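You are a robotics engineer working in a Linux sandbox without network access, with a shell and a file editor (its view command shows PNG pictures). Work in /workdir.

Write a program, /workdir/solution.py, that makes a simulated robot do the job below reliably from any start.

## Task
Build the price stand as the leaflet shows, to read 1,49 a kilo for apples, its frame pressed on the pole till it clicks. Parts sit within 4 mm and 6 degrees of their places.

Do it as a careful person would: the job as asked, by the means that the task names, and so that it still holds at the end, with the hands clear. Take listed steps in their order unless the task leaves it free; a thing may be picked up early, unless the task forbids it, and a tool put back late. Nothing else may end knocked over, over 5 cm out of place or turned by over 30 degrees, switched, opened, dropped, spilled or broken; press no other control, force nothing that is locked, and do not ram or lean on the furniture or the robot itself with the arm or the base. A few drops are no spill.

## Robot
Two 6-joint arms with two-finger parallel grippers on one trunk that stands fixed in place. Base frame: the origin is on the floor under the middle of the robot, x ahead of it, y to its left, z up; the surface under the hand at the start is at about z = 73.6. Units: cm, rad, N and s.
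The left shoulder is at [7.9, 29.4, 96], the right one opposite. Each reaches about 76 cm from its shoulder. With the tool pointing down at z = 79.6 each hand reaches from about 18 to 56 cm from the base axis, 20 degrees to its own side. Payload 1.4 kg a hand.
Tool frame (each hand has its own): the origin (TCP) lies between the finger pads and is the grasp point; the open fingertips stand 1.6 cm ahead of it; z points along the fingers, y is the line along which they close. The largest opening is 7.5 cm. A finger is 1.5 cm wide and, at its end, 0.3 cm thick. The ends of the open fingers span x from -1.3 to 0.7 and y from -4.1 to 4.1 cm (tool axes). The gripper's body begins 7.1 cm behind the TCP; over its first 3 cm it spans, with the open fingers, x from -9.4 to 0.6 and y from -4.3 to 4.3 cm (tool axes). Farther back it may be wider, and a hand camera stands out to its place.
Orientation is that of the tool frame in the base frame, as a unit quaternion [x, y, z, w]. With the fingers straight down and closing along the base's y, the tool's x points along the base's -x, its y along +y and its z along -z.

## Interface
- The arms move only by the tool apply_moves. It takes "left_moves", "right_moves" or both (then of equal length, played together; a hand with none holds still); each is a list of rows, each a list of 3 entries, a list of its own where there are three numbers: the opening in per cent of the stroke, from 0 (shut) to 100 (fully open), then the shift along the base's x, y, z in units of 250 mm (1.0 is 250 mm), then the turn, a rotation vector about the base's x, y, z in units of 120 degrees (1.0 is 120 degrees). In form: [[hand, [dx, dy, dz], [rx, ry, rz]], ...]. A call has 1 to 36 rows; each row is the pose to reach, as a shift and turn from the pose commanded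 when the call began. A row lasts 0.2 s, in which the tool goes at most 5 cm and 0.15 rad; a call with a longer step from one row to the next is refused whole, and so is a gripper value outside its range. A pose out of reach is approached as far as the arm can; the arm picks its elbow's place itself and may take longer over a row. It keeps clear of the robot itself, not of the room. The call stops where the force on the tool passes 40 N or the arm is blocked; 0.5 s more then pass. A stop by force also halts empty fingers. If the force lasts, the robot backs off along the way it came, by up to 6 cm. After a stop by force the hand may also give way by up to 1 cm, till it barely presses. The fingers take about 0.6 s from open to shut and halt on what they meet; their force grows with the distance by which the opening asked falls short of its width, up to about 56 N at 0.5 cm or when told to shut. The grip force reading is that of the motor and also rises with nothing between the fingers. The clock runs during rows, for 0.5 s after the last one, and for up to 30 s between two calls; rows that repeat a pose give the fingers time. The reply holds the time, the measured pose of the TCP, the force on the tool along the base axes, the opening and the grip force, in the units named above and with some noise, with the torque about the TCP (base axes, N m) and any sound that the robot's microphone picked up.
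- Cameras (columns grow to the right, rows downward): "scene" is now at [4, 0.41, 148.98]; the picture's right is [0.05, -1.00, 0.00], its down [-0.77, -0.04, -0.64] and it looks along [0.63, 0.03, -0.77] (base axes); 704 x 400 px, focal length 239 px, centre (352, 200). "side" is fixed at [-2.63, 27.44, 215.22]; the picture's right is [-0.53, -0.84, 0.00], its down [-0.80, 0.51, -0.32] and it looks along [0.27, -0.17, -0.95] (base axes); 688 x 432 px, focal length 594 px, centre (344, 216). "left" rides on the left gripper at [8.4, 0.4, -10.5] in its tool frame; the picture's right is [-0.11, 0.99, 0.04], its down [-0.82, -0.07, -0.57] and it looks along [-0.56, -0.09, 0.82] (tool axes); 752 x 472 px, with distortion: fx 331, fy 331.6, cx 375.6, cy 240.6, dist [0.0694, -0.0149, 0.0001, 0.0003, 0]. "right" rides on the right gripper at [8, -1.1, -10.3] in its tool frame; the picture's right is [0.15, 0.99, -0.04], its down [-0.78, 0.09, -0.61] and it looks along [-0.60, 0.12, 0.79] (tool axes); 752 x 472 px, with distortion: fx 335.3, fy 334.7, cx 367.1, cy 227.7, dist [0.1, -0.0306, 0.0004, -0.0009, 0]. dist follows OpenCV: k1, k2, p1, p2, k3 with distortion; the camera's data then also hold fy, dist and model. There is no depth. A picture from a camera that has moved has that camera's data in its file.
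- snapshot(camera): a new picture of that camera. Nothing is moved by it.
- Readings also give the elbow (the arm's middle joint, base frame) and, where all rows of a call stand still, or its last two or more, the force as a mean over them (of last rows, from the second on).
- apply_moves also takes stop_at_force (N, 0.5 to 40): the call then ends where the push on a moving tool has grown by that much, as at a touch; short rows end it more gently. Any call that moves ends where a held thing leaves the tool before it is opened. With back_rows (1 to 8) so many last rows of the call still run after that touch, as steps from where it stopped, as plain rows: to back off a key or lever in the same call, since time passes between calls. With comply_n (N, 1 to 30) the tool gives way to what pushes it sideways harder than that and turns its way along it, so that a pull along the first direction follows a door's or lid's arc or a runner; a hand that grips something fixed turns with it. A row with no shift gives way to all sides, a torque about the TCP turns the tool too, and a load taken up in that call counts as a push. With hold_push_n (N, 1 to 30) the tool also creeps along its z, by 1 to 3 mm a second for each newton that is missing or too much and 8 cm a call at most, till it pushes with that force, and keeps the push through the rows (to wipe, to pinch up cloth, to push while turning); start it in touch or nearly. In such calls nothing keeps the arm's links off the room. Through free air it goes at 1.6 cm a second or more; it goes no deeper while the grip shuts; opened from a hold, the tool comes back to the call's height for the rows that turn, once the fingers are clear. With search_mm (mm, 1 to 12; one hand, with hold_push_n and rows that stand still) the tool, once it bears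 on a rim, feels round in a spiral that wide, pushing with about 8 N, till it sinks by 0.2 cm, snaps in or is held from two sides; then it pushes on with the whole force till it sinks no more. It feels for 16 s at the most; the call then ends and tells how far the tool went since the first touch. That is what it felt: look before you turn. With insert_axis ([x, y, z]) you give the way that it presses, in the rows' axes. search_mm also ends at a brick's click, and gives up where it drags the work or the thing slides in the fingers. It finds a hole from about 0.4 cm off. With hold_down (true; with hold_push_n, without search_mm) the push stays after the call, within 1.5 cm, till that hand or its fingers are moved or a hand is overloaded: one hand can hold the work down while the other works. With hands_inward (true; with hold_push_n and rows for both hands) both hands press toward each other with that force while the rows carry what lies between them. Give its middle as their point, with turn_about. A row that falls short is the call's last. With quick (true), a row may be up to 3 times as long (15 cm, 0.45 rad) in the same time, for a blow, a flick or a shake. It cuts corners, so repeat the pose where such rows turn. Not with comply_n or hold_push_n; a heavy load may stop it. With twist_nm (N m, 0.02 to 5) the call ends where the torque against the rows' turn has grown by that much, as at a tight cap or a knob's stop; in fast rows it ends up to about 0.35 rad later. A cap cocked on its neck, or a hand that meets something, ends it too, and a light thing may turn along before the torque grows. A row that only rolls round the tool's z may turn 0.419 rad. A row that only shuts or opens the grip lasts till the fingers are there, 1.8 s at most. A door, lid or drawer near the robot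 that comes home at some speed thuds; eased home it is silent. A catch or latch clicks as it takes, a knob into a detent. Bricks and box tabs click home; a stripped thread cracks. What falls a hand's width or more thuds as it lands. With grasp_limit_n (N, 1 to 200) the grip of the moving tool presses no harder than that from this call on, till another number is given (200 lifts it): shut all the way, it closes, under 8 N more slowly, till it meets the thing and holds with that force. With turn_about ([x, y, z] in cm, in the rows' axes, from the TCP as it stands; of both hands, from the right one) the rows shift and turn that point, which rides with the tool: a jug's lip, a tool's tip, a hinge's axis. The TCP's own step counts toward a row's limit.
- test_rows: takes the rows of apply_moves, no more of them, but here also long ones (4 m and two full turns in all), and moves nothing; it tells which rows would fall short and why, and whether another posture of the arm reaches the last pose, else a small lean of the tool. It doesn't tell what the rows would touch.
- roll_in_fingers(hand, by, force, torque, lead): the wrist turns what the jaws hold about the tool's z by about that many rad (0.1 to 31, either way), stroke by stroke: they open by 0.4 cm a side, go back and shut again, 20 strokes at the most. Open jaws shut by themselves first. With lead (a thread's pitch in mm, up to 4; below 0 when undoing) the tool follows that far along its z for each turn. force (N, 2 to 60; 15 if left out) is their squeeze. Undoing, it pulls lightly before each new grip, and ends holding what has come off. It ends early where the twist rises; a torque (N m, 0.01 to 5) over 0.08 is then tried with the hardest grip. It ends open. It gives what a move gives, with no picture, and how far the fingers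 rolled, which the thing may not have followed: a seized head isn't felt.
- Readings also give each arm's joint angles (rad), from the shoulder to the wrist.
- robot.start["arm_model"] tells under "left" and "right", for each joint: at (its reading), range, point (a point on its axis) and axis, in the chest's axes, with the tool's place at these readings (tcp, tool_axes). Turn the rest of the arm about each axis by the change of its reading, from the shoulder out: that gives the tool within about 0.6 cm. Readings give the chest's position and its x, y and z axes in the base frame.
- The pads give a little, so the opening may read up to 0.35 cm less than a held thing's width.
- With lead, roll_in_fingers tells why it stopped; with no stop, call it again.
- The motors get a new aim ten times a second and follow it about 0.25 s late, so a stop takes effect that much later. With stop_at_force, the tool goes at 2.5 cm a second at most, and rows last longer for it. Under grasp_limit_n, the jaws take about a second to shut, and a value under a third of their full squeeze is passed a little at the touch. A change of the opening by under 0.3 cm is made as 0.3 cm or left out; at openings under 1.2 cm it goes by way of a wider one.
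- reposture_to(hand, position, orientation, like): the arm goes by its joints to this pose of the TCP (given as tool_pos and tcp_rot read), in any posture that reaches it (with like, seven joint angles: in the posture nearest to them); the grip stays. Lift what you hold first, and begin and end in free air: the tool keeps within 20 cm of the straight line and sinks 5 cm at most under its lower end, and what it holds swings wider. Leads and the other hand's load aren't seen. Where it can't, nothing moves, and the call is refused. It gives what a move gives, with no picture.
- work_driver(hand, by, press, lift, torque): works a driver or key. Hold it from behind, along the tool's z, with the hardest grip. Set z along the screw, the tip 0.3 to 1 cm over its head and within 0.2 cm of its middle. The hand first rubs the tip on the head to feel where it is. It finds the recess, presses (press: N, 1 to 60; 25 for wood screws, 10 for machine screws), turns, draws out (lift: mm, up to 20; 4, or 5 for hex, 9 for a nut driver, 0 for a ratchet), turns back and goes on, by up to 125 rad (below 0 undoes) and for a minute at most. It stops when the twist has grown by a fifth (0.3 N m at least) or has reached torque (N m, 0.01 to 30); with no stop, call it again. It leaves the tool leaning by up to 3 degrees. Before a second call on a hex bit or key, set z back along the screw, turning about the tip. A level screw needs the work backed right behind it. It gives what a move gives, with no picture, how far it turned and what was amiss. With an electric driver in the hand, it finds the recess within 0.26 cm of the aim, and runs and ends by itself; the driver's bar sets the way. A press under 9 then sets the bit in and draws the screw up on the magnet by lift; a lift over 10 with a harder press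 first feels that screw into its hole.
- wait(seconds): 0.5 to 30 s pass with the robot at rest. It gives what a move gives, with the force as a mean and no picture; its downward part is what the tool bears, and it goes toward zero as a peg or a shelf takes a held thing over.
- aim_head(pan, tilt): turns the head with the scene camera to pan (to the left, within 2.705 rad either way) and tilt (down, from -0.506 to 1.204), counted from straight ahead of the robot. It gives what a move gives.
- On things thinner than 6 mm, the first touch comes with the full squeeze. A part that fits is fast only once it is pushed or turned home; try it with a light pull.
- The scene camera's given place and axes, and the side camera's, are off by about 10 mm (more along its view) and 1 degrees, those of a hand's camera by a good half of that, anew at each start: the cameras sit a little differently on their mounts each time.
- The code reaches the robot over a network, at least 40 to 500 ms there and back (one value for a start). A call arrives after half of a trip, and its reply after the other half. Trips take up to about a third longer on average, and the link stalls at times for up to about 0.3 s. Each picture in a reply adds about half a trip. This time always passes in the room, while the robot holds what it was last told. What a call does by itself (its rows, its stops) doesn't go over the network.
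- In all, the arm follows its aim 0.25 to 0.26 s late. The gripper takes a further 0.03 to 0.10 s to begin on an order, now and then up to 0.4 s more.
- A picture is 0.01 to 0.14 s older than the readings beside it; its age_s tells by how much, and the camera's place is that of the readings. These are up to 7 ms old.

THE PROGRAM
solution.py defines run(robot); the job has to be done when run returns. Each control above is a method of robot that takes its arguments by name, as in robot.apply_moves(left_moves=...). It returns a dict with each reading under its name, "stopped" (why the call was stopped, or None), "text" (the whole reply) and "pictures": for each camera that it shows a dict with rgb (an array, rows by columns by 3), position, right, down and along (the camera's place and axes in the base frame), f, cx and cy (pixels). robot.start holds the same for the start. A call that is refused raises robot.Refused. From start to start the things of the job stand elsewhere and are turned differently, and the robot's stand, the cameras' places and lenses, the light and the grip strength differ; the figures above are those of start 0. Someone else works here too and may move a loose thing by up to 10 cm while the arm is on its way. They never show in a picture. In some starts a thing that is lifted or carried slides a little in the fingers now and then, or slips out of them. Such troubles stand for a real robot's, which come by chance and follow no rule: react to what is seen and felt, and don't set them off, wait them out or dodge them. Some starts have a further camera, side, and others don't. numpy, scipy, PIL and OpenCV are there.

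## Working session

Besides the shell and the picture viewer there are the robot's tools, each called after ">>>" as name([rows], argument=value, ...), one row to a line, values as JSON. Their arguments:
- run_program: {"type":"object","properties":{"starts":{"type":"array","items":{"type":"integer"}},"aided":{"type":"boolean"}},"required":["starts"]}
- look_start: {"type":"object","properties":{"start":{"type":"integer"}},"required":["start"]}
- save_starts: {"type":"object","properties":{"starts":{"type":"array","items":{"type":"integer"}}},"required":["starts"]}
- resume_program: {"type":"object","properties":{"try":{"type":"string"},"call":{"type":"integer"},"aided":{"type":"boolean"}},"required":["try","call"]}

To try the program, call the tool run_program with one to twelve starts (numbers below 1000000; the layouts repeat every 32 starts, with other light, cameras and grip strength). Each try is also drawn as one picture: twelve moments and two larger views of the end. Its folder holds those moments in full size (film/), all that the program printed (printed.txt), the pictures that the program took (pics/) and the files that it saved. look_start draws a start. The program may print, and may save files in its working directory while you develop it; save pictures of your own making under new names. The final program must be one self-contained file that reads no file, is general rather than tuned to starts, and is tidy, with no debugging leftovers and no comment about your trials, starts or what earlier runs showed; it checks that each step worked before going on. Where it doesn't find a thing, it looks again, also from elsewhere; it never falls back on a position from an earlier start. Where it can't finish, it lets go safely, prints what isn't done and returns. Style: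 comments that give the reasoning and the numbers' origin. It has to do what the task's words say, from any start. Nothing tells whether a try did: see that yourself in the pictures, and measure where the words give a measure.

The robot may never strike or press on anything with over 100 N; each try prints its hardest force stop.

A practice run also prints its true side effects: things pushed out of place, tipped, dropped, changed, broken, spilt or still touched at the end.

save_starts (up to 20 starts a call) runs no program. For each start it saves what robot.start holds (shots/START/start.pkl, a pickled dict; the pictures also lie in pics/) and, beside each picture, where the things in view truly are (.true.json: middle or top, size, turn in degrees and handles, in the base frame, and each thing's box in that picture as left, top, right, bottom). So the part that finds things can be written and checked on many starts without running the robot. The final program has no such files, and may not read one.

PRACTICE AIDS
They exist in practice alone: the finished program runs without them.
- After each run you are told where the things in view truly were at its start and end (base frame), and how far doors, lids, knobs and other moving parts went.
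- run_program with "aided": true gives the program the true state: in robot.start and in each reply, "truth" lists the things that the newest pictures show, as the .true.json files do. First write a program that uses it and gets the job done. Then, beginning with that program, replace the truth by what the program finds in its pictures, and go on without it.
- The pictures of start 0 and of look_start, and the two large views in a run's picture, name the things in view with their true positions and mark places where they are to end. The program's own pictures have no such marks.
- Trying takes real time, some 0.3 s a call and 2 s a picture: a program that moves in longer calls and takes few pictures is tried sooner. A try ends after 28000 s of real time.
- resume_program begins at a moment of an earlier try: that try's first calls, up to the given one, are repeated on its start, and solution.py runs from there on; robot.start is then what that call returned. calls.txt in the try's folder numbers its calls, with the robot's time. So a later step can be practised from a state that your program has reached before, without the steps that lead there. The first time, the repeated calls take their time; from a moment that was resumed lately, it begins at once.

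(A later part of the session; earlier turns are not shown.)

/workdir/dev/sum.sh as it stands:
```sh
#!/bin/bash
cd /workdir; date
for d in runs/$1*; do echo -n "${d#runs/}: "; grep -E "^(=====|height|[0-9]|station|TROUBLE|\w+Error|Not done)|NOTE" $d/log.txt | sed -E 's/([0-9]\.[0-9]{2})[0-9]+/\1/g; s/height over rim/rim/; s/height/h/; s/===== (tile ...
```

```bash
cd /workdir && cat src/d_world.py src/e_rig.py
```

```text
# ---------------------------------------------------------------- the things
# Boxes (x0, x1, y0, y1, z0, z1, rounding), measured by fitting them to close
# pictures. All parts share one scale, which is found at each start. A part's
# origin is the middle of its bottom; its front looks along -y.

def block(x, y, z0, z1, rounding=0.03, at=(0, 0)):
    return [[at[0] - x, at[0] + x, at[1] - y, at[1] + y, z0, z1, rounding]]


def ring(outer, inner, z0, z1, at=(0, 0)):
    (X, Y), (x, y) = outer, inner
    return [b for s in (-1, 1) for b in block((X - x) / 2, Y, z0, z1, at=(at[0] + s * (X + x) / 2, at[1]))
            + block(x, (Y - y) / 2, z0, z1, at=(at[0], at[1] + s * (Y + y) / 2))]


def frame_boxes():
    """Socket, floor, back wall, middle wall, front lip, then the posts."""
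    boxes = [[-9.45, 9.45, *b] for b in ([-1.08, 1.1, 2, 2.75], [0.65, 0.94, 2.75, 7.4],
                                         [-0.26, 0.16, 2.75, 6.63], [-1.08, -0.77, 2.75, 3.3])]
    for x in (-4.6, 0, 4.6):
        boxes += [[x - 0.245, x + 0.245, -0.77, -0.26, 2.75, 5.82], [x - 0.55, x + 0.55, -1.08, -0.77, 3.3, 5.82]]
    for s in (-1, 1):
        boxes += [[*sorted([s * 9.45, s * inner]), *b] for inner, b in (
            (9.05, [0.16, 0.65, 2.75, 7.4]), (9.0, [-0.77, -0.26, 2.75, 5.82]), (8.65, [-1.08, -0.77, 3.3, 5.82]))]
    return ring((1.09, 1.09), (0.535, 0.535), 0, 2) + [b + [0.04] for b in boxes]


SLOTS = [(x, y) for y in (-4, 4) for x in (-7.2, 0, 7.2)]
POLE_HOLDER, CARD_HOLDER, PEG = (11.3, 0), (-3, 4.25), (-3, -2.2)
BOXES = {
    "foot": block(6.5, 6.5, 0, 0.8, 0.37) + ring((1.297, 1.297), (0.735, 0.735), 0.8, 3.19),
    "pole": block(0.7, 0.7, 0, 7, 0.05) + block(0.5, 0.5, 7, 8.6, 0.1),
    "frame": frame_boxes(),
    "tile": block(2, 0.2, 0, 5.8),
    "card": block(9, 0.2, 0, 12.5),
    "board": block(13.5, 6, 0, 1, 0.17) + ring((9.75, 0.78), (9.25, 0.3), 1, 3.35, CARD_HOLDER)
    + ring((1.6, 1.6), (0.85, 0.85), 1, 3, POLE_HOLDER) + block(0.5, 0.5, 1, 2.6, at=PEG),
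    "rack": block(10.5, 6, 0, 1, 0.18) + [b for at in SLOTS for b in ring((2.65, 0.77), (2.18, 0.32), 1, 2.8, at)],
    "leaflet": block(21, 0.2, 0, 28),
}
# Fewer and fuller boxes, for keeping clear.
HULLS = {
    **BOXES,
    "foot": BOXES["foot"][:1] + block(1.3, 1.3, 0.8, 3.2),
    "frame": block(1.09, 1.09, 0, 2) + block(9.45, 1.09, 2, 5.82) + block(9.45, 0.6, 5.82, 7.4, at=(0, 0.34)),
    "board": BOXES["board"][:1] + BOXES["board"][-1:] + block(9.75, 0.78, 1, 3.35, at=CARD_HOLDER)
    + block(1.6, 1.6, 1, 3, at=POLE_HOLDER),
    "rack": BOXES["rack"][:1] + [b for at in SLOTS for b in block(2.65, 0.77, 1, 2.8, at=at)],
    "leaflet": block(21.5, 1.5, 0, 28.5, at=(0, 1)) + block(21.5, 8, 0, 8, at=(0, 8)),
}
# The robot's own platform, the mast of its head and the feet of its arms.
TRUNK = [[-12, 15.5, -45, 45, 60, 89.5], [-9, 3, -5, 5, 89, 160], [2, 10, 26, 34, 89, 97], [2, 10, -34, -26, 89, 97]]


def kind_of(name):
    return name.split()[0]


class World:
    """Where the things are believed to be, and the room that they leave."""

    def __init__(self, scale, table):
        self.scale, self.table = scale, table
        self.shapes = {kind: Shape(boxes, 1 if kind == "leaflet" else scale) for kind, boxes in BOXES.items()}
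        self.poses = {}
        self.rests = {}     # name: (what it rests on, how loosely, its seat there if it has one)

    def shape(self, name):
        return self.shapes[kind_of(name)]

    def at(self, x, y, z):
        """A shift given in the parts' nominal measures."""
        return shift(x * self.scale, y * self.scale, z * self.scale)

    def level(self, M):
        """The nearest pose that stands flat on the table."""
        return shift(*M[:2, 3], self.table) @ rz(yaw_of(M))

    def hull(self, name):
        return np.array(HULLS[kind_of(name)])[:, :6] * (1 if name == "leaflet" else self.scale)

    def move(self, name, M):
        """Puts a thing elsewhere, with all that rests on it."""
        for other, (parent, _, _) in self.rests.items():
            if parent == name and other in self.poses:
                self.move(other, M @ inv(self.poses[name]) @ self.poses[other])
        self.poses[name] = M

    def family(self, name):
        """A thing and all that rests on it."""
        return [name] + [n for other, rest in self.rests.items() if rest[0] == name for n in self.family(other)]

    def company(self, name):
        """All that rests, directly or not, on the same thing as this one."""
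        parent = self.rests[name][0]
        return self.company(parent) if parent in self.poses else self.family(name)

    def balls(self, name, M=np.eye(4), radius=0.2):
        """Small balls along the edges of a thing's hull."""
        points = []
        for box in self.hull(name):
            lo, hi = box[0::2] + radius, np.maximum(box[1::2] - radius, box[0::2] + radius)
            axes = [np.linspace(a, b, int(np.ceil((b - a) / 2.5 - 0.1)) + 1) for a, b in zip(lo, hi)]
            points += list(np.transpose(grid(*axes)))
        return placed(M, np.c_[points, np.full(len(points), radius)])

    def room(self, balls, without=(), only=None, table=True):
        """The least gap between the balls and the things, for each set of balls."""
        names = [n for n in only or self.poses if n not in without]
        boxes = [(self.poses[n], box) for n in names for box in self.hull(n)]
        gap = np.full(balls.shape[:-1], 9.0)
        if only is None:
            boxes += [(np.eye(4), np.array(box)) for box in TRUNK]
            if table:
                gap = np.minimum(gap, balls[..., 2] - balls[..., 3] - self.table)
        points, radii, gap = balls[..., :3].reshape(-1, 3), balls[..., 3].ravel(), gap.ravel()
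        for M, box in boxes:
            beyond = np.abs(apply(inv(M @ shift(*(box[0::2] + box[1::2]) / 2)), points)) - (box[1::2] - box[0::2]) / 2
            outside = np.maximum(beyond, 0)
            gap = np.minimum(gap, np.sqrt(np.einsum("ij,ij->i", outside, outside)) - radii)
        return gap.reshape(balls.shape[:-1]).min(-1)


def gap_between(a, b):
    """The least gap between two sets of balls."""
    squares = (np.sum(a[..., :3] ** 2, -1)[..., :, None] + np.sum(b[..., :3] ** 2, -1)[..., None, :]
               - 2 * a[..., :3] @ np.swapaxes(b[..., :3], -1, -2))
    return (np.sqrt(np.maximum(squares, 0)) - a[..., :, None, 3] - b[..., None, :, 3]).min((-1, -2))


def find_route(start, goal, room, rng):
    """Corners of a way in joint space on which `room` stays at 2 cm, or near the
    ends at what it is there. Corners are drawn round the two ends and between
    them, mostly with the shoulder drawn back, which lifts the hand."""
    reach = vec(40, 40, 35, 25, 20, 12)     # cm that a rad of each joint moves the hand
    ends = np.minimum(room(np.array([start, goal])) - 0.25, 2)

    def length(a, b):
        return norm((b - a) * reach, axis=-1)

    def free(a, b):
        for step in (12, 1.5):
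            path = np.linspace(a, b, int(length(a, b) / step) + 3)[1:-1]
            need = np.minimum(ends[0] + 0.1 * length(start, path), ends[1] + 0.1 * length(path, goal))
            if np.any(room(path) < np.minimum(need, 2)):
                return False
        return True

    if free(start, goal):
        return [goal]
    middles = start + rng.choice([0, 0, 0.25, 0.5, 0.75, 1, 1], (1000, 1)) * (goal - start)
    spread = rng.uniform(0.2, 1.6, (1000, 1)) * (rng.normal(size=(1000, 6)) * [0.25, 0.2, 0.3, 0.3, 0.25, 0.3]
                                                 - [0, 0.3, 0, 0, 0, 0])
    corners = np.clip(middles + spread, LOWEST + 0.1, HIGHEST - 0.1)
    corners = corners[room(corners) > 2.5]
    trees = [[start]], [[goal]]
    for corner in sorted(corners, key=lambda q: length(start, q) + length(q, goal))[::2]:
        ways = []
        for tree in trees:
            nearest = sorted(tree[1:], key=lambda way: length(way[-1], corner) + 10 * len(way))[:1]
            way = next((way + [corner] for way in tree[:1] + nearest if free(way[-1], corner)), None)
            if way:
                tree.append(way)
                ways.append(way)
        if len(ways) == 2:
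            return ways[0][1:] + ways[1][-2::-1]
    return None
# ------------------------------------------------------- moving and looking
# How loosely a thing rests: standard deviations of three shifts and three turns.

ON_TABLE = (0.4, 0.4, 0.03, 0.003, 0.003, 0.03)
STANDING = (0.15, 0.15, 0.02, 0.04, 0.02, 0.04)
LYING = (0.4, 0.4, 0.4, 0.05, 0.05, 0.05)
# Between the pads, in the tool's axes: a part can only slide and turn along them.
GRIPPED = (0.3, 0.04, 0.3, 0.012, 0.06, 0.012)
# What the readings may be off by, at the tool; measured against the cameras.
READING = vec(0.6, 0.6, 0.6, 0.04, 0.04, 0.04)
FOUND = 0.33    # share of matching edge points; clutter gives about 0.2
# The finger's outline that faces the hand camera: x, thickness behind the pad, z.
FINGER_LINE = np.array([[0.92, 1.99, -5.08], [0.76, 0.62, -1.4], [0.55, 0.26, 1.53], [0.55, 0, 1.53],
                        [-0.53, 0, 1.57], [-1.8, 0, 0.15], [-4.14, 0, -3.5]])
HAND_BODY = Solid(np.transpose(grid([-9.4, 0.8], [-6.2, 6.2], [-10, -6.6])))
# Swung outward, the arms hide nothing of the table from the head.
PARKED = {"left": vec(0.85, 0, 1.6, 1.2, 0, 0), "right": vec(-0.85, 0, 1.6, 1.2, 0, 0)}


class Rig:
    """Both arms, the cameras and what they have found out about the things."""

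    def __init__(self, robot):
        self.robot = robot
        self.left, self.right = self.arms = Arm(robot, "left"), Arm(robot, "right")
        self.rng = np.random.default_rng(0)
        self.world = None

    def other(self, arm):
        return self.right if arm is self.left else self.left

    def view(self, camera):
        return View(self.robot.snapshot(camera=camera)["pictures"][camera])

    def place(self, name):
        """A thing's pose; a held one goes with its hand."""
        for arm in self.arms:
            if arm.held:
                self.world.move(arm.held, arm.tool @ arm.in_hand)
        return self.world.poses.get(name)

    def room(self, arm, q, width=None, without=(), alone=False):
        """The least gap round the arm at these joint angles, with what it holds
        or else with an empty hand of that width. `alone` leaves the other arm out."""
        self.place(None)
        if width is None:
            load = self.world.balls(arm.held, arm.in_hand) if arm.held else ()
            balls, without = arm.balls(q, max(arm.width, arm.opening), load), (arm.held, *without)
        else:
            balls = arm.balls(q, width)
        gap = self.world.room(balls, without)
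        gap = np.minimum(gap, gap_between(balls[..., :2, :], balls[..., 9:, :]) + 1)
        if not alone:
            other = self.other(arm)
            gap = np.minimum(gap, gap_between(balls, other.balls(other.q, other.width)))
        return gap

    def strain(self, arm, tools, widths, without=(), alone=True):
        """The cost of each tool pose: it grows as slack and room run out."""
        q, slack = arm.joints(tools)
        cost, near = np.full(slack.shape, np.inf), slack > 0
        if near.any():
            room = self.room(arm, q[near], np.broadcast_to(widths, slack.shape)[near], without, alone)
            cost[near] = np.where(room > 0.1, 2 / (0.5 + slack[near]) + 0.4 / np.maximum(room, 0.1), np.inf)
        return cost

    def go(self, arm, goal):
        """Takes an arm to these joint angles on a free way."""
        route = find_route(arm.q, goal, lambda q: self.room(arm, q), self.rng)
        if route is None:
            raise Trouble(f"no free way for the {arm.side} arm")
        arm.travel(route)

    def park(self, arm):
        if np.abs(arm.q - PARKED[arm.side]).max() > 0.2:
            self.go(arm, PARKED[arm.side])

    def hiders(self, arm, own):
        """The arm's parts as (shape, pose, margin), for its own camera or another."""
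        fingers = [Solid(piece * [1, s, 1]) for piece in finger_corners(arm.width) for s in (1, -1)]
        parts = [(finger, arm.tool, 0.07 if own else 0.25) for finger in fingers] + [(HAND_BODY, arm.tool, 0.2)]
        return parts if own else parts + [(Balls(arm.balls(arm.q, arm.width)[:16]), np.eye(4), 0.3)]

    def face(self, arm, points, merit, distances, without=()):
        """Takes the hand's camera to where it sees the points, if it can. `merit`
        rates the directions from the points to the camera."""
        middle = np.mean(points, axis=0)
        azimuth, elevation, distance = grid(np.arange(24) * np.pi / 12, rad([8, 20, 32, 45, 60, 75]), distances)
        eyes = shift(*middle) @ rz(azimuth) @ ry(-elevation) @ shift(distance, 0, 0) @ ry(-np.pi / 2)
        # The fingers fill one half of the picture, so aim 14 degrees off its middle.
        tools = eyes[:, None] @ rz(np.arange(12) * np.pi / 6) @ rx(-0.25) @ inv(arm.mount)
        q, slack = arm.joints(tools)
        self.place(None)
        hiders = self.hiders(self.other(arm), False) + [
            (self.world.shape(n), M, 0) for n, M in self.world.poses.items() if n not in without]
        score = np.full(slack.shape, -np.inf)
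        for i in np.flatnonzero(slack.max(1) > 1):
            eye = eyes[i, :3, 3]
            hidden = np.any([s.hides(apply(inv(M), eye), apply(inv(M), points), m) for s, M, m in hiders], axis=0)
            score[i] = merit(unit(eye - middle)) - 2 * hidden.mean() - 0.01 * distance[i]
        score = np.where(slack > 1, score - 0.05 * norm(q - arm.q, axis=-1), -np.inf).ravel()
        q = q.reshape(-1, 6)[np.argsort(-score)[:np.isfinite(score).sum()]]
        for goal in q[self.room(arm, q) > 3][:12:2] if len(q) else ():
            route = find_route(arm.q, goal, lambda q: self.room(arm, q), self.rng)
            if route:
                arm.travel(route)
                return True
        return False

    def calibrate(self, arm, view):
        """The camera's given place in the hand is about 0.5 cm off. Its own
        fingers show the true one, which is what grasping needs."""
        fit = Fit()
        fit.add_view("camera", view, arm.mount)
        fit.tie("base", "camera", (0.4, 0.4, 0.7, 0.01, 0.01, 0.01))
        line = FINGER_LINE + [0, arm.width / 2, 0]
        fit.add_body("fingers", Outline([line, line * [1, -1, 1]]), np.eye(4), on="base")
        starts = [{"camera": shift(x, y, z) @ arm.mount} for z in (-1.2, 0, 1.2)
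                  for x, y in ((0, 0), (0.5, 0), (-0.5, 0), (0, 0.5), (0, -0.5))]
        best_of(fit, starts, (16, 8, 4, 2))
        return fit.quality()[0], fit.poses["camera"]



    def scene(self, names, views):
        """A fit of both hands' cameras and the named things, tied as they rest."""
        world, fit = self.world, Fit()
        self.place(None)
        fit.views = views
        for arm in self.arms:
            fit.poses[arm.side] = arm.camera
            fit.tie("base", arm.side, arm.doubt * READING, at=inv(arm.mount))
            for own, seen_by in ((True, [arm.side]), (False, [self.other(arm).side, "scene"])):
                for shape, M, margin in self.hiders(arm, own):
                    fit.add_block(shape, M, margin, arm.side, seen_by)
        for name, M in world.poses.items():
            if name in names:
                fit.add_body(name, world.shape(name), M)
            else:
                fit.add_block(world.shape(name), M, 0.3)
        for name in names:
            parent, sigma, seat = world.rests[name]
            arm = next((arm for arm in self.arms if arm.side == parent), None)
            if arm:
                fit.tie(parent, name, GRIPPED, inv(arm.mount) @ arm.squared(), at=inv(arm.in_hand))
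            elif parent in names:
                fit.tie(parent, name, sigma, seat)
            else:
                fit.tie("base", name, sigma, world.level(world.poses[name]) if sigma is ON_TABLE else None)
        return fit

    def look(self, arms, names, focus=()):
        """Fits new pictures from these hands and learns from them where the
        tools and the named things are. Those in focus may have slid a little;
        they have to be found. Returns how well each thing matched."""
        fit = self.scene(names, {arm.side: self.view(arm.side) for arm in arms})
        for arm in arms:
            marks = [n for n in names if n != arm.held]
            if marks:
                found = search(fit, arm.side, marks, arm.doubt, self.rng, int(2 + 5 * arm.doubt))
                starts = [{arm.side: M} for M in [arm.camera] + found]
                for start in starts if arm.held in names else ():
                    start[arm.held] = start[arm.side] @ inv(arm.mount) @ arm.in_hand
                views, fit.views = fit.views, {arm.side: fit.views[arm.side]}
                best_of(fit, starts, (7, 4, 3), marks)
                fit.views = views
        fit.solve((5, 3, 2))
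        for name in focus:
            best_of(fit, [{}] + [{name: M} for M in self.alternatives(fit, name)], (3, 2), [name])
        self.last = fit
        quality = {name: fit.quality(name)[0] for name in names}
        # A thing that is hidden from here is vouched for by what it stands with.
        missing = [name for name in focus if quality[name] < FOUND and (
            fit.quality(name)[1] > 8 or max(quality.get(n, 0) for n in self.world.company(name)) < FOUND)]
        if missing:
            raise Trouble(f"the {' and the '.join(missing)} can't be seen where expected")
        for arm in self.arms:
            arm.error = inv(forward(arm.side, arm.q)) @ fit.poses[arm.side] @ inv(arm.mount)
            if arm in arms and (len(arms) == 2 or names != [arm.held]):
                arm.checked = forward(arm.side, arm.q)
            if arm.held in names:
                arm.in_hand = inv(arm.tool) @ fit.poses[arm.held]
        for name in sorted(names, key=lambda n: -len(self.world.family(n))):
            self.world.move(name, fit.poses[name])
        return quality

    def alternatives(self, fit, name, count=3):
        """Other likely poses of a thing within the play of its rest. Thin parts
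        have pairs of close edges, between which a local fit can slip."""
        _, _, _, weight = next(tie for tie in fit.ties if tie[1] == name)
        steps = self.rng.normal(size=(1500, 6)) * self.rng.uniform(0.3, 2.5, (1500, 1)) @ np.linalg.inv(weight).T
        poses = fit.poses[name] @ pose(Rotation.from_rotvec(steps[:, 3:]).as_matrix(), steps[:, :3])
        corners = self.world.balls(name)[:, :3]
        chosen = [fit.poses[name]]
        for M in poses[np.argsort(-fit.rate(name, poses))[:60]]:
            if len(chosen) <= count and norm(apply(np.array(chosen), corners) - apply(M, corners), axis=2).max(1).min() > 0.3:
                chosen.append(M)
        return chosen[1:]
```

```bash
cd /workdir && cat src/g_hands.py src/h_job.py
```

```text
# ------------------------------------------------------------------ grasping

class Grasps:
    """All the ways to hold a kind of part, as arrays: the tool's pose in the
    part's axes, a lean that the part is given first, the width between the pads,
    the opening to come with, and a cost."""

    def __init__(self, world, kind):
        rows = []

        def add(points, axes, pitches, width, cost, depth=0.0, leans=(0,), spare=2.6):
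            for point, roll, pitch, lean in itertools.product(points, (0, np.pi), rad(pitches), rad(leans)):
                tool = world.at(*point) @ axes @ rz(roll) @ ry(pitch) @ shift(0, 0, -depth)
                opening = min(width * world.scale + spare + 2 * point[2] * abs(lean), STROKE)
                rows.append((tool, rx(lean), width * world.scale, opening,
                             cost + pitch ** 2 + 20 * abs(lean) + (0.1 * abs(point[0]) if kind == "card" else 0)))

        across = rz(np.pi / 2) @ DOWN
        if kind == "foot":
            for axes in (DOWN, across):
                add([(0, 0, 2.3)], axes, range(-50, 51, 10), 2.594, 0, depth=0.6)
        if kind == "pole":
            for axes in (DOWN, across):
                add([(0, 0, 5.8)], axes, range(-90, 91, 15), 1.4, 0)
        if kind == "frame":
            # By its faces over the socket, to mount it; across its height or by
            # the socket, to lift it off its front.
            add([(0, -0.07, 5.3)], DOWN, range(-20, 21, 10), 2.02, 0)
            for y, cost in ((1.0, 1), (1.4, 2)):
                add([(x, y, 4.7) for x in (-7, -5.5, 5.5, 7)], rx(np.pi / 2), range(-50, 51, 10), 5.4, cost, spare=1.7)
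            add([(0, 0.1, 0.9)], rx(np.pi / 2) @ rz(np.pi / 2), range(-60, 61, 10), 2.18, 4, depth=1.1)
        if kind == "tile":
            add([(0, 0, 5.0)], DOWN, range(-40, 41, 10), 0.4, 0, depth=0.6, leans=(-6, 0, 6))
            add([(0, 0, 5.0)], across, range(-50, 51, 10), 4.0, 4, depth=0.8, spare=1.8)
        if kind == "card":
            add([(x, 0, 11) for x in (-7.5, -4, 0, 4, 7.5)], DOWN, range(-90, 91, 15), 0.4, 0,
                leans=(-12, -8, -4, 0, 4, 8, 12))
        self.tool, self.lean, self.width, self.opening, self.cost = map(np.array, zip(*rows))


# How far a part is lifted to get clear, and how far above its seat it may be let go.
LIFT = {"foot": 2.5, "pole": 3.5, "frame": 3, "tile": 3, "card": 3.5}
DROP = {"foot": 0, "pole": 0, "frame": 0, "tile": 2, "card": 0}
BACK = shift(0, 0, -6)      # the tool before a grasp: its fingertips are 3 cm or more from the part
# How well the open hand has to sit: along the pads it matters little.
SNUG = vec(0.3, 0.1, 0.2, 0.02, 0.04, 0.02)
WEIGHT = {"foot": 10.5}     # N, as the arms feel it; the other parts weigh next to nothing
HANDOVER = 4                # cost of changing hands


class Hands(Rig):
    """Picking parts up and passing them from hand to hand."""

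    def holder(self, name):
        return next((arm for arm in self.arms if arm.held == name), None)

    def pick_costs(self, arm, name, grasps):
        tools = self.place(name) @ grasps.lean @ grasps.tool
        ways = [tools, tools @ BACK] + [shift(0, 0, LIFT[kind_of(name)]) @ tools] * (not self.holder(name))
        strains = [self.strain(arm, way, grasps.opening, alone=not self.holder(name)) for way in ways]
        return grasps.cost + np.max(strains, axis=0)

    def put_costs(self, arm, name, tools, widths, goals):
        """The cost of putting a part down with each grasp, for each goal."""
        before, costs = self.place(name), []
        saved, arm.held, self.other(arm).held = (arm.held, self.other(arm).held), None, None
        for goal in goals:
            self.world.move(name, goal @ self.world.at(0, 0, DROP[kind_of(name)]))
            low = self.world.poses[name] @ tools
            costs.append(np.maximum(self.strain(arm, low, widths + 1.4), self.strain(arm, shift(0, 0, 5) @ low, widths + 1.4)))
        arm.held, self.other(arm).held = saved
        self.world.move(name, before)
        return np.array(costs)

    def meeting(self, giver, name, grasp, grasps, costs):
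        """Joint angles at which the giver can hold a part out, in the air between
        the arms, so that the other hand gets it by a grasp of low cost."""
        taker = self.other(giver)
        gap = gap_between(giver.hand(grasp, 6), taker.hand(grasps.tool, grasps.opening))
        costs = np.where((gap > 0.7) & (grasps.lean[:, 1, 2] == 0), costs + grasps.cost + 1 / np.maximum(gap, 0.7), np.inf)
        good = np.argsort(costs)[:min(20, np.isfinite(costs).sum())]
        parts = pose(Rotation.from_quat(self.rng.normal(size=(4000, 4))).as_matrix(),
                     self.rng.uniform((28, -10, 96), (44, 10, 108), (4000, 3)))
        q, slack = giver.joints(parts @ grasp)
        parts, q, slack = parts[slack > 3], q[slack > 3], slack[slack > 3]
        tools = parts[:, None] @ grasps.tool[good]
        theirs, spare = taker.joints(tools)
        spare = np.minimum(np.minimum(spare, taker.joints(tools @ BACK)[1]), slack[:, None])
        cost = np.where(spare > 3, costs[good] + 6 / np.maximum(spare, 3) + 0.15 * norm(q - giver.q, axis=1)[:, None], np.inf)
        for i, j in zip(*np.unravel_index(np.argsort(cost, axis=None)[:min(300, np.isfinite(cost).sum())], cost.shape)):
            a, b = giver.balls(q[i], 6, self.world.balls(name, inv(grasp))), taker.balls(theirs[i, j], STROKE)
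            if gap_between(a[:16], b[:16]) > 4.5 and self.world.room(np.r_[a, b], without=[name]) > 3:
                return q[i]
        return None

    def options(self, name, grasps, goals):
        """Ways to take a part as (cost, arm, number of the grasp, the other arm's
        costs if it has to take over), the best first."""
        puts = {arm: self.put_costs(arm, name, grasps.tool, grasps.width, goals).min(0) for arm in self.arms}
        giver, options = self.holder(name), []
        for arm in self.arms:
            if arm is not giver:
                picks, theirs = self.pick_costs(arm, name, grasps), puts[self.other(arm)]
                picks += 0.2 * norm(arm.joints(self.place(name) @ grasps.tool @ BACK)[0] - arm.q, axis=1)
                options += [(cost, arm, i, None) for i, cost in enumerate(picks + puts[arm])]
                if not giver:
                    options += [(cost, arm, i, theirs) for i, cost in enumerate(picks + HANDOVER + theirs.min())]
        return sorted((option for option in options if np.isfinite(option[0])), key=lambda option: option[0])

    def fetch(self, name, goals):
        """Gets a part into a hand that can put it at one of the goals."""
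        grasps = Grasps(self.world, kind_of(name))

        def choose():
            for _, arm, i, theirs in self.options(name, grasps, goals)[:40]:
                if theirs is None or self.meeting(arm, name, grasps.tool[i], grasps, theirs) is not None:
                    return arm, i
            raise Trouble(f"no hand can reach the {name}")

        arm = self.holder(name) or self.take(name, grasps, choose)
        if np.isinf(self.put_costs(arm, name, inv(arm.in_hand)[None], vec(arm.width), goals).min()):
            theirs = self.put_costs(self.other(arm), name, grasps.tool, grasps.width, goals).min(0)
            q = self.meeting(arm, name, inv(arm.in_hand), grasps, theirs)
            if q is None:
                raise Trouble(f"the {name} can't change hands")
            self.go(arm, q)
            self.look([arm], [name], [name])
            arm = self.take(name, grasps, choose)
        self.park(self.other(arm))
        return arm

    def take(self, name, grasps, choose):
        """Grasps a part by sight and gets it clear of what held it. The grasp is
        chosen anew after the first look, which shows what the arm can truly reach."""
        marks, giver = self.world.company(name), self.holder(name)
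        for _ in range(4):
            arm, i = choose()
            grasp, eyes = grasps.lean[i] @ grasps.tool[i], [arm, giver] if giver else [arm]
            arm.opening = grasps.opening[i]
            distance, angle = apart(arm.tool, self.place(name) @ grasp @ BACK)
            if distance < 3 and angle < 0.25 and arm.doubt < 0.25:
                break
            if not giver:
                self.park(self.other(arm))
            self.go(arm, arm.joints(self.place(name) @ grasp @ BACK)[0])
            self.look(eyes, marks, [name])
        arm.line(self.place(name) @ grasp @ shift(0, 0, -3.5))
        self.look(eyes, marks, [name])
        arm.settle(self.place(name) @ grasp @ shift(0, 0, -3.5), 2 * SNUG)
        arm.line(self.place(name) @ grasp, 0.7)
        self.look(eyes, marks, [name])
        arm.settle(self.place(name) @ grasp, SNUG)
        part = self.place(name) @ grasps.lean[i]
        arm.grip(0)
        if not max(grasps.width[i] - 0.55, 0.03) < arm.width < grasps.width[i] + 0.35:
            arm.grip(grasps.opening[i])
            raise Trouble(f"the fingers didn't close on the {name} as they should")
        arm.held, arm.grasp, arm.in_hand = name, grasps.tool[i], inv(arm.tool) @ part
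        arm.in_hand = arm.squared()
        self.world.rests[name] = (arm.side, GRIPPED, None)
        if giver:
            self.release(giver, 2.5)
            marks = [name]
        else:
            up = part[:3, 2] if part[2, 2] > 0.9 else UP
            arm.load = WEIGHT.get(name, 0)
            arm.trace([shift(*LIFT[kind_of(name)] * up) @ arm.tool], 0.6)
        self.look([arm], [name] + [n for n in marks if n != name], [name])
        return arm

    def release(self, arm, by):
        """Opens the fingers by so much and draws the hand back."""
        arm.held, arm.load = None, 0
        arm.grip(arm.width + by)
        arm.line(arm.tool @ shift(0, 0, -5), 0.8)


# ------------------------------------------------------------------- the job

class Joint:
    """Where a part belongs, and its way in. The fits have half a millimetre of
    play, less than the arms can hit. So the part comes tilted and off to one
    side, dips one corner into the opening, is drawn sideways till that corner
    meets the wall, and is only then set upright."""

    def __init__(self, parent, seat, depth, corner, tilt, way):
        self.parent, self.seat, self.depth = parent, seat, depth
        self.corner, self.tilt, self.way = corner, vec(*tilt, 0), way

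    def poses(self, world):
        """The way as poses in the seat's axes; its heights count from the rim."""
        corner = world.scale * vec(*self.corner, 0)
        return [shift(x, y, z + self.depth * world.scale) @ turn(share * self.tilt + yaw * UP, corner)
                for x, y, z, share, yaw in self.way]


def pocket(x):
    """A tile comes down ahead of the middle wall and then slides down along it."""
    return Joint("frame", (x, -0.515, 2.75), 3.07, (-2, 0), (0.04, -0.15),
                 [(0.6, -0.35, 1.3, 1, -0.04), (0.6, -0.35, 0.3, 1, -0.04), (0.6, 0.6, 0.2, 1, -0.04),
                  (0.6, 0.6, -0.5, 1, -0.04), (-0.7, 0.6, -0.6, 1, -0.04), (-0.7, 0.6, -0.6, 0.8, 0.04),
                  (-0.4, 0.4, -1.1, 0, 0.02), (0, 0.1, -1.3, 0, 0)])


def square(sign):
    return [(sign * x, sign * x, z, share, 0) for x, z, share in
            ((-0.4, 0.6, 1), (-0.4, -0.45, 1), (0.7, -0.55, 1), (0.4, -0.9, 0), (0, -1.1, 0))]


# In the leaflet's order.
JOINTS = {
    "pole": Joint("foot", (0, 0, 0.8), 2.39, (0.7, 0.7), (-0.18, 0.18), square(1)),
    "frame": Joint("pole", (0, 0, 7), 1.6, (0.535, 0.535), (-0.18, 0.18), square(-1)),
    "tile one": pocket(-6.9), "tile four": pocket(-2.3), "tile nine": pocket(2.3), "tile kilo": pocket(6.9),
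    # The card passes behind the tiles, then slides down along the back wall.
    "card": Joint("frame", (0, 0.405, 2.75), 4.65, (9, 0), (0, 0.06),
                  [(-0.6, 0.2, 1.7, 1, 0), (-0.6, 0.2, 0.6, 1, 0), (-0.6, -0.7, 0.5, 1, 0), (-0.6, -0.7, -0.4, 1, 0),
                   (-0.6, 0.6, -0.45, 1, 0), (-0.6, 0.6, -1, 1, 0), (0.7, 0.5, -1.1, 1, 0), (0.5, 0.3, -1.6, 0, 0), (0, 0, -2, 0, 0)]),
}
SEATED = (0.03, 0.03, 0.03, 0.02, 0.02, 0.025)
ENTERED = (0.04, 0.04, 0.6, 0.02, 0.02, 0.025)


class Job(Hands):
    """The leaflet's steps."""

    def seats(self, name):
        """A part's seats on its parent. The pole and the foot are square, so only
        the frame decides which way the stand faces."""
        seats = self.world.at(*JOINTS[name].seat) @ rz(np.arange(4) * np.pi / 2)
        if name == "frame":
            return seats[[np.argmin(apart(self.world.poses["pole"] @ seats, self.station)[1])]]
        return seats if name == "pole" else seats[:1]

    def effort(self, station):
        """The cost of the whole job with the stand at a station, by a dry run."""
        world, total, self.station = self.world, 0, station
        saved = dict(world.poses), dict(world.rests)
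        world.poses["foot"] = station
        for name, joint in JOINTS.items():
            goals = world.poses[joint.parent] @ self.seats(name)
            total += min([option[0] for option in self.options(name, Grasps(world, kind_of(name)), goals)[:1]] + [30])
            world.poses[name], world.rests[name] = goals[0], (joint.parent, SEATED, None)
        world.poses, world.rests = saved
        return total

    def choose_station(self):
        """Where to build: a free spot that both arms reach well, with the stand
        facing the robot's right, so that tiles go in much as they stand in the rack."""
        world = self.world
        x, y, yaw = grid(range(28, 47, 2), range(-16, 17, 2), rad([-25, -45, -65]))
        stations = shift(x, y, world.table) @ rz(yaw)
        outline = np.r_[world.balls("foot"), world.balls("frame")]
        room = world.room(placed(stations, outline), only=[n for n in world.poses if n != "foot"])
        cost = np.where(room > 1.5, 0.1 * np.hypot(x - 33, y + 1) + abs(yaw + rad(45)) + 8 / np.maximum(room, 1), np.inf)
        chosen = [(M, -1.5) for M in world.poses["foot"] @ rz(np.arange(4) * np.pi / 2) if -1.6 < yaw_of(M) < 0]
        while len(chosen) < 5 and np.isfinite(cost.min()):
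            i = np.argmin(cost)
            chosen.append((stations[i], 0))
            cost[np.hypot(x - x[i], y - y[i]) + 10 * abs(yaw - yaw[i]) < 5] = np.inf
        self.station = min(chosen, key=lambda option: self.effort(option[0]) + option[1])[0]

    def place_foot(self):
        world = self.world
        self.choose_station()
        goals = self.station @ rz(np.arange(4) * np.pi / 2)
        distance, angle = apart(goals, self.place("foot"))
        if not self.holder("foot") and np.any((distance < 1) & (angle < 0.1)):
            return
        arm = self.fetch("foot", goals)
        goal = goals[np.argmin(self.put_costs(arm, "foot", inv(arm.in_hand)[None], vec(arm.width), goals))]
        self.go(arm, arm.joints(shift(0, 0, 3) @ goal @ inv(arm.in_hand))[0])
        self.look([arm], ["foot"], ["foot"])
        arm.trace([shift(0, 0, -1) @ goal @ inv(arm.in_hand)], 0.5)
        world.move("foot", world.level(self.place("foot")))
        world.rests["foot"] = ("table", ON_TABLE, None)
        self.release(arm, 3)
        self.look([arm], ["foot"], ["foot"])

    def insert(self, name):
        world, joint = self.world, JOINTS[name]
        seats = self.seats(name)
        arm = self.fetch(name, world.poses[joint.parent] @ seats)
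        seat = seats[np.argmin(self.put_costs(arm, name, inv(arm.in_hand)[None], vec(arm.width), world.poses[joint.parent] @ seats))]
        marks, way = world.company(joint.parent) + [name], joint.poses(world)

        def tool(M):
            return world.poses[joint.parent] @ seat @ M @ inv(arm.in_hand)

        def height():
            self.look([arm], marks, [name, joint.parent])
            return (inv(world.poses[joint.parent] @ seat) @ self.place(name))[2, 3]

        self.go(arm, arm.joints(tool(shift(0, 0, 3) @ way[0]))[0])
        self.mark(name)
        for _ in range(4):
            height()
            arm.line(tool(way[0]), 0.5)
            height()
            arm.settle(tool(way[0]), vec(0.15, 0.15, 0.4, 0.03, 0.03, 0.015), arm.in_hand)
            arm.trace([tool(M) for M in way[1:]], 0.2)
            rest = height() - way[-1][2, 3]
            print("height over rim", rest + way[-1][2, 3] - joint.depth * world.scale)
            if rest < 0.6:
                break
            arm.trace([shift(0, 0, way[0][2, 3] + 1.5 - way[-1][2, 3] - rest) @ arm.tool], 0.4)
        else:
            raise Trouble(f"the {name} doesn't go in")
        low = 0.5 if kind_of(name) == "tile" else -0.3
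        heard = arm.trace([tool(shift(0, 0, low))], 0.3)
        print("height", height())
        if name == "frame":
            for force in (12, 17, 22, 27, 32):
                if heard:
                    break
                heard = arm.press(force)
                print(force, heard)
            print("height", height())
        world.rests[name] = (joint.parent, ENTERED, seat)
        self.release(arm, 1.2)
        world.poses[name] = world.poses[joint.parent] @ seat
        print("height", height())
        world.rests[name] = (joint.parent, SEATED, seat)
```

```bash
cd /workdir && cat dev/harness.py dev/x_1.py dev/quiet.py dev/x_5.py dev/replay.py dev/ks.py dev/lib.py dev/ed.py dev/x_data.py dev/showdata.py dev/truthworld.py dev/top.py
```

```text
import json,re,pickle,os,time,glob,traceback
np.set_printoptions(precision=2,suppress=True,linewidth=200)
exec(open('/workdir/dev/bundle.py').read())
exec(open('/workdir/dev/truthworld.py').read())
class Proxy:
    def __init__(s,r,n=0): s.r=r;s.n=n;s.start=r.start;s.Refused=r.Refused;s.truth={t['name']:t for t in r.start.get('truth',[])};s.verbose=False
    def __getattr__(s,k):
        f=getattr(s.r,k)
        def call(**kw):
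            s.n+=1
            try: rep=s.rep=f(**kw)
            except s.Refused as e: print(f'   [{s.n}] {k}: NOTE refused',e);s.n-=1;raise
            for t in rep.get('truth') or []: s.truth[t['name']]=t
            t=rep.get('text','')
            odd=[l for l in t.split('\n') if l and not re.match(r"(left|right)(_\w+|_mean force|_joint angles| joints allow a turn about the tool's z of):|chest |head pan|t:|truth|taken",l)]
            if rep.get('stopped') or odd: print(f'   [{s.n}] {k}: NOTE',odd)
            return rep
        return call
def deg(x): return np.r_[x[:3],np.degrees(x[3:])]
_look=Rig.look
def look(self,arms,names,focus=(),**kw):
    before={n:self.place(n) for n in names};e0={a.side:a.tool for a in arms};d=[round(float(a.doubt),2) for a in arms];t=time.time();self.last=None
    with open('looks.pkl','ab') as fh: pickle.dump((self.robot.n,dumps(self),[a.side for a in arms],names,focus,kw),fh)
    try: r=_look(self,arms,names,focus,**kw)
    finally:
        f=self.last
        if f is not None:
            print(f' look[{self.robot.n}] {"+".join(a.side[0] for a in arms)} doubt{d} {time.time()-t:.1f}s',' '.join(f'{n.split()[-1]}:'+'/'.join(f'{f.quality(n,v)[0]:.2f}' for v in f.views) for n in names),
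              *[f'd{a.side[0]}{deg(twist(inv(e0[a.side])@a.tool))}' for a in arms],*[f'd_{n}{deg(twist(inv(before[n])@self.place(n)))}' for n in focus])
            for v in f.views: cv2.imwrite(f'k{self.robot.n:03d}{v[0]}.jpg',draw(f,v,2,True)[...,::-1],[1,88])
    return r
Rig.look=look
import sys,types
_m=sys.modules['sol']=types.ModuleType('sol')
for _k,_v in list(globals().items()):
    if isinstance(_v,type) and _v.__module__==__name__: _v.__module__='sol';setattr(_m,_k,_v)
def dumps(g):
    r,last,sh=g.robot,getattr(g,'last',None),g.world.shapes;g.robot=g.left.robot=g.right.robot=g.last=g.world.shapes=None
    b=pickle.dumps((r.n,g.__dict__));g.robot=g.left.robot=g.right.robot=r;g.last=last;g.world.shapes=sh
    return b
def save(g,tag):
    open(f'state_{tag}.pkl','wb').write(dumps(g));print(f'== checkpoint {tag} at call {g.robot.n}')
def load(cls,robot,path):
    n,d=pickle.loads(open(path,'rb').read() if isinstance(path,str) else path);g=cls.__new__(cls);g.__dict__=d
    g.robot=g.left.robot=g.right.robot=Proxy(robot,n);g.world.shapes=World(g.world.scale,0).shapes
    for k,(p,s,seat) in g.world.rests.items():
        if tuple(s)==ON_TABLE: g.world.rests[k]=(p,ON_TABLE,seat)
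    return g
def aided_world(g):
    robot=g.robot
    for a in g.arms:
        ql,a.mount=g.calibrate(a,View(robot.start['pictures'][a.side]));print('calibrated',a.side,round(ql,2))
        a.travel([PARKED[a.side]])
    robot.aim_head(pan=.1,tilt=.95);robot.snapshot(camera='scene');T=robot.truth
    w=g.world=truth_world(T,T['parts board']['size'][0]/27)
    for f in glob.glob('/workdir/shots/*/pics/000_*.true.json'):
        U={t['name']:t for t in json.load(open(f))['things']}
        if 'leaflet' not in T and 'leaflet' in U and 'tile rack' in U and norm(vec(*U['tile rack']['centre'][:2])-T['tile rack']['centre'][:2])<.15: T['leaflet']=U['leaflet']
    if 'leaflet' in T:
        t=T['leaflet'];w.poses['leaflet']=shift(*t['centre'][:2],w.table)@rz(rad(t['yaw']))@shift(0,-8,0)
    for n in w.poses:
        w.rests[n]=('table',ON_TABLE,None) if n in('foot','board','rack','leaflet') else ('table',LYING,None) if n=='frame' else ('rack' if 'tile' in n else 'board',STANDING,None)
def resume(robot,run,n):
    "state as it was before the look that began after call n"
    fh=open(glob.glob(f'/workdir/runs/{run}*')[0]+'/looks.pkl','rb')
    while True:
        r=pickle.load(fh)
        if r[0]==n: break
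    g=load(Job,robot,r[1]);return g,[getattr(g,s) for s in r[2]],r[3],r[4]
_follow=Arm.follow
def follow(self,path,*a):
    q0=self.q.copy();lag=self.lag.copy();r=_follow(self,path,*a)
    with open('moves.pkl','ab') as fh: pickle.dump((self.robot.n,self.side,q0,np.array(path),self.q.copy(),self.aim.copy(),lag,self.held),fh)
    d=deg(twist(inv(forward(self.side,path[-1]))@forward(self.side,self.q)))
    print(f'   mv[{self.robot.n}] {self.side[0]} {sys._getframe(1).f_code.co_name} {apart(forward(self.side,q0),forward(self.side,path[-1]))[0]:.1f} miss',(forward(self.side,self.q)-forward(self.side,path[-1]))[:3,3],'q',np.round(1000*(self.q-path[-1])).astype(int),'F',self.robot.rep[self.side+'_ft_force'])
    return r
Arm.follow=follow
def states(run):
    fh=open(glob.glob(f'/workdir/runs/{run}*')[0]+'/looks.pkl','rb');out={}
    while True:
        try: r=pickle.load(fh)
        except EOFError: return out
        out[r[0]]=r
class Nobody:
    Refused=Exception;start={}
def offline(run,n=None):
    S=states(run);g=load(Job,Nobody(),S[max(k for k in S if n is None or k<=n)][1])
    for a in g.arms: a.__dict__.setdefault('load',0)
    return g
Job.mark=lambda g,n:save(g,n.split()[-1])
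def moves(run):
    fh=open(glob.glob(f'/workdir/runs/{run}*')[0]+'/moves.pkl','rb');out=[]
    while True:
        try: out.append(pickle.load(fh))
        except EOFError: return out
def run(robot):
    g=Job(Proxy(robot));aided_world(g);w=g.world;t=time.time()
    try:
        g.place_foot();print('station',g.station[:2,3],np.degrees(yaw_of(g.station)),time.time()-t)
        for n in JOINTS: print('=====',n);g.insert(n)
        for a in g.arms: g.park(a)
    except Trouble as e: print('TROUBLE',e)
    sys.stdout.flush()
_run=run
def run(robot):
    out=sys.stdout
    with open('log.txt','w',buffering=1) as sys.stdout:
        try: _run(robot)
        except BaseException: traceback.print_exc(file=sys.stdout);print('CRASH',traceback.format_exc()[-300:],file=out)
    sys.stdout=out
def run(robot):
    cfg=open('/workdir/dev/resume.txt').read().split()
    for path in glob.glob(f'/workdir/runs/{cfg[0]}*/state_*.pkl'):
        g=load(Job,robot,path)
        if all(np.abs(a.motors(robot.start)-a.q).max()<0.012 for a in g.arms): break
    else: raise SystemExit('no state')
    print(path);names=list(JOINTS);tag=path.split('state_')[1][:-4]
    for n in names[[k.split()[-1] for k in names].index(tag):][:int(cfg[1])]: print('=====',n);g.insert(n)
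# offline replay of recorded looks
import glob,json,pickle,sys,time,os
for _f in sorted(glob.glob('/workdir/src/*.py')): exec(compile(open(_f).read(),_f,'exec'))
exec(open('/workdir/dev/harness.py').read());Rig.look=_look
def looks(run):
    d=glob.glob(f'/workdir/runs/{run}*')[0];out={};fh=open(d+'/looks.pkl','rb')
    files=sorted((f for f in glob.glob(d+'/pics/*.png') if not f.split('/')[-1].startswith('000_')),key=lambda f:int(f.split('/')[-1].split('_')[0]))
    calls=[int(l.split()[0]) for l in open(d+'/calls.txt') if 'snapshot' in l];pic=dict(zip(calls[::-1],files[::-1]))
    while True:
        try: r=pickle.load(fh)
        except EOFError: break
        out[r[0]+len(r[2])]=(*r,pic)
    return out
class Player:
    Refused=Exception;start={}
    def __init__(s,n,pic): s.n=n;s.pic=pic
    def snapshot(s,camera):
        s.n+=1;f=s.pic[s.n];assert camera in f.split('/')[-1],(camera,f);p=json.load(open(f[:-3]+'json'));p['rgb']=cv2.imread(f)[...,::-1]
        return dict(pictures={camera:p})
def state(rec):
    n,b,sides,names,focus,kw,pic=rec;g=load(Job,Player(n,pic),b)
    return g,[getattr(g,s) for s in sides],names,focus
def again(rec):
    g,arms,names,focus=state(rec)
    try: g.look(arms,names,focus,**rec[5])
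    except Trouble as e: print('TROUBLE',e)
    return g
# ks.py run scale names...  : sheet of the debug drawings
import sys,glob,cv2,numpy as np
exec(open('/workdir/dev/bundle.py').read())
d=glob.glob(f'/workdir/runs/{sys.argv[1]}*')[0];h=int(sys.argv[2]);ims=[]
for k in sys.argv[3:]:
    for f in sorted(glob.glob(f'{d}/k{k}*.jpg')):
        im=cv2.imread(f)[...,::-1];s=min(h/im.shape[0],1.6*h/im.shape[1],1.5);im=cv2.resize(im,None,fx=s,fy=s,interpolation=cv2.INTER_AREA).copy()
        cv2.putText(im,f.split('/')[-1][1:-4],(2,14),0,.5,(255,0,255),2);ims.append(im)
sheet(ims,'/workdir/pics/m.png',1800)
import glob,json,pickle,sys,time,os
for _f in sorted(glob.glob('/workdir/src/*.py')): exec(compile(open(_f).read(),_f,'exec'))
np.set_printoptions(precision=2,suppress=True,linewidth=180)
SC={int(k):v for k,v in json.load(open('/workdir/dev/scales.json')).items()}
exec(open('/workdir/dev/bundle.py').read())
def truth(s):
    T={}
    for f in sorted(glob.glob(f'/workdir/shots/{s}/pics/*.true.json')):
        for t in json.load(open(f))['things']: T[t['name']]=t
    return T
def start(s): return pickle.load(open(f'/workdir/shots/{s}/start.pkl','rb'))
class Fake:
    def __init__(s,st): s.start=st
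exec(open('/workdir/dev/truthworld.py').read())
def data(s): return pickle.load(open(sorted(glob.glob(f'/workdir/runs/*_start{s}/data.pkl'))[-1],'rb'))
def sub(f,a,b,n=1):
    s=open('/workdir/src/'+f).read();assert a in s,(f,a);open('/workdir/src/'+f,'w').write(s.replace(a,b) if n==0 else s.replace(a,b,n))
def cut(f,a,b,new):
    "replace from the start of a up to (not including) b"
    s=open('/workdir/src/'+f).read();i=s.index(a);j=s.index(b,i+1) if b else len(s);open('/workdir/src/'+f,'w').write(s[:i]+new+s[j:])
def app(f,t): open('/workdir/src/'+f,'a').write(t)
import pickle
def run(robot):
    g=Rig(robot);out=dict(start=robot.start)
    for a in g.arms: a.travel([PARKED[a.side]])
    r=robot.aim_head(pan=.1,tilt=.95);r=robot.snapshot(camera='scene');out['head']=r
    T={t['name']:t for t in robot.start['truth']+r['truth']};out['truth']=T
    w=g.world=truth_world(T,T['price stand foot']['size'][0]/13)
    for a,n,d in((g.right,'rack',(25,29)),(g.left,'board',(30,34))):
        M=w.poses[n];want=unit(M[:3,:3]@[0,-1,1])
        q=g.viewpoint(a,apply(M,[[x,y,4.5] for x in(-7,7) for y in(-5,3)]),lambda u:3*u@want,d,without=list(w.poses))
        if q is None: print('no view',n);continue
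        g.go(a,q);out[a.side]=dict(pic=robot.snapshot(camera=a.side)['pictures'][a.side],q=a.q,width=a.width)
    out['start']={k:v for k,v in robot.start.items()};out['start']['pictures']={k:v for k,v in robot.start['pictures'].items() if k in('left','right')}
    pickle.dump(out,open('data.pkl','wb'))
exec(open('dev/lib.py').read())
def data(s): return pickle.load(open(glob.glob(f'/workdir/runs/*_start{s}/data.pkl')[-1],'rb'))
ims=[]
for s in map(int,sys.argv[1:]):
    d=data(s)
    ims.append(cv2.resize(d['head']['pictures']['scene']['rgb'][20:330,150:560],None,fx=1.5,fy=1.5))
    for k in('left','right'):
        if k in d: ims.append(cv2.resize(d[k]['pic']['rgb'][::-1,::-1],None,fx=.8,fy=.8))
sheet(ims,width=1830)
def truth_world(T,s):
    w=World(s,T['price stand foot']['foot_top_z'][0]);tp=lambda t:shift(*t['centre'][:2],t['foot_top_z'][0])@rz(rad(t['yaw']))
    for k,n in(('price stand foot','foot'),('square pole','pole'),('apple card','card'),('parts board','board'),('tile rack','rack')):
        if k in T: w.poses[n]=tp(T[k])
    for k,t in T.items():
        if k.endswith(' tile'): w.poses['tile '+k.split()[-2]]=tp(t)
    if 'price frame' in T:
        t=T['price frame'];w.poses['frame']=shift(*t['centre'])@rz(rad(t['yaw']))@rx(np.pi/2)@w.at(0,0,-3.7)
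    return w
exec(open('dev/lib.py').read())
ims=[]
for s in map(int,sys.argv[1:]):
    st=start(s);p=st['pictures']['scene'];v=View(p);C=camera_pose(p)
    X,Y=np.meshgrid(np.arange(100,14,-.3),np.arange(62,-50,-.3),indexing='ij')
    ims.append(v.sample(v.rgb,v.project(apply(inv(C),np.stack([X,Y,0*X+74.5],-1)))))
sheet(ims,width=1900)
```

```bash
cd /workdir && dev/sum.sh 031; cat dev/bundle.py | head -60; ls runs | tail -20
```

```text
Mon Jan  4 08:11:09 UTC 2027
031_start0: station [32. 4.] -45.0 28.45 |pole rim -0.87 h 0.83 h -0.06 |frame rim -1.13 h 0.09 12  17 snap h -0.02 h -0.05 |one rim -1.44 h 0.55 h -0.05 |four rim -1.37 h 0.59 h -0.04 |nine rim -1.51 h 0.55 h -0.05 |kilo rim -1.31 h 0.49 h -0.06 |card rim -0.03 rim -2.12 h 0.66  [218] apply_moves: NOTE ['heard: thud'] h -0.08 
031_start3: station [30. 2.] -25.00 29.92 |pole rim -0.80 h -0.16 h -0.06 |frame TROUBLE the right hand can't reach that far 
031_start4: station [28. 0.] -65.0 34.42 |pole rim -1.41 h -0.01 h -0.05 |frame rim -1.35 h 0.09 12 snap h -0.01 h -0.04 |one rim -1.39 h 0.76 h 0.14 |four rim -1.33 h 0.27 h 0.04 |nine rim -1.21 h 0.37 h 0.07 |kilo rim -1.41 h 0.39 h -0.02 |card rim -1.74 h 1.78 h 0.00 
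031_start6: station [28. 6.] -65.0 28.97 |pole rim -0.83 h -0.14 h -0.04 |frame rim -0.02 rim -0.00 rim -0.00 rim -0.01 TROUBLE the frame doesn't go in 
# generic refinement of model parameters over several Fits (poses marginalised)
def schur(fits,points_of,x,sig,x0):
    """points_of(fit,v,name,m,x) -> carrier-frame points for the matches m"""
    n=len(x);Hs=np.diag(1/sig**2);gs=(x-x0)/sig**2
    for f in fits:
        names=[k for k in f.poses if k not in f.fixed];N=6*len(names)
        def stack():
            R=[];Js=[]
            for r,js in f.terms(.5):
                J=np.zeros((len(r),N))
                for k,j in js:
                    if k in f.slot: J[:,f.slot[k]]+=j
                R.append(r);Js.append(J)
            return np.concatenate(R),np.vstack(Js)
        r,J=stack();D=[np.zeros((6*len(f.ties),n))]
        for (v,name),m in f.found.items():
            view=f.views[v];seen=inv(f.poses[v])@f.poses[f.bodies[name][1]]
            w=np.sqrt(m['weight']*m['strength'])/(1+(m['miss']/.75)**2)
            p0=view.project(apply(seen,points_of(f,v,name,m,x)));d=np.zeros((len(w),n))
            for i in range(n):
                y=x.copy();y[i]+=1e-3
                d[:,i]=w*np.sum((view.project(apply(seen,points_of(f,v,name,m,y)))-p0)*m['normals'],1)/1e-3
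            D.append(d)
        D=np.vstack(D);K=np.linalg.inv(J.T@J+1e-6*np.eye(N))
        Hs+=D.T@D-D.T@J@K@J.T@D;gs+=D.T@r-D.T@J@K@J.T@r
    return x-np.linalg.solve(Hs,gs),np.sqrt(np.diag(np.linalg.inv(Hs)))
def draw(f,v,sc=2,box=None,gain=1.3):
    im=(255*np.clip(f.views[v].rgb/255.*gain,0,1)**.8).astype('uint8');im=cv2.resize(im,None,fx=sc,fy=sc,interpolation=cv2.INTER_CUBIC);allp=[]
    for name,b in f.bodies.items():
        if b[3] is not None and v not in b[3]: continue
        _,_,px,nn,w,idx=f.visible(v,name);m=f.found.get((v,name));allp.append(px)
        ok={} if m is None else dict(zip(m['index'],m['strength']*np.exp(-m['miss']**2)))
        for p,i in zip(px,idx):
            q=(p+.5)*sc-.5;o=ok.get(i,0)
            cv2.circle(im,(int(q[0]*16),int(q[1]*16)),int(16*min(1.2,.5*sc)),(0,255,0) if o>.3 else (255,0,0),-1,cv2.LINE_AA,4)
    if box is True and allp and len(np.vstack(allp)):
        p=np.vstack(allp);box=np.r_[np.maximum(p.min(0)-12,0),p.max(0)+12].astype(int)
    if box is not None and box is not True: im=im[int(box[1]*sc):int(box[3]*sc),int(box[0]*sc):int(box[2]*sc)]
    return im if v=='scene' else im[::-1,::-1]
def sheet(ims,fn='pics/m.png',width=1600):
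    rows=[[]]
    for im in ims:
        if sum(i.shape[1] for i in rows[-1])+im.shape[1]>width and rows[-1]: rows.append([])
        rows[-1].append(im)
    out=np.zeros((sum(max(i.shape[0] for i in r) for r in rows),max(sum(i.shape[1] for i in r) for r in rows),3),np.uint8);y=0
    for r in rows:
        x=0
        for i in r: out[y:y+i.shape[0],x:x+i.shape[1]]=i;x+=i.shape[1]
        y+=max(i.shape[0] for i in r)
    cv2.imwrite(fn,out[...,::-1])
018_start0
019_start0
020_start0
021_start0
022_start0
023_start0
024_start0
024_start2
025_start2
025_start35
026_start0
026_start2
027_start2
028_start2
029_start5
030_start0
031_start0
031_start3
031_start4
031_start6
```

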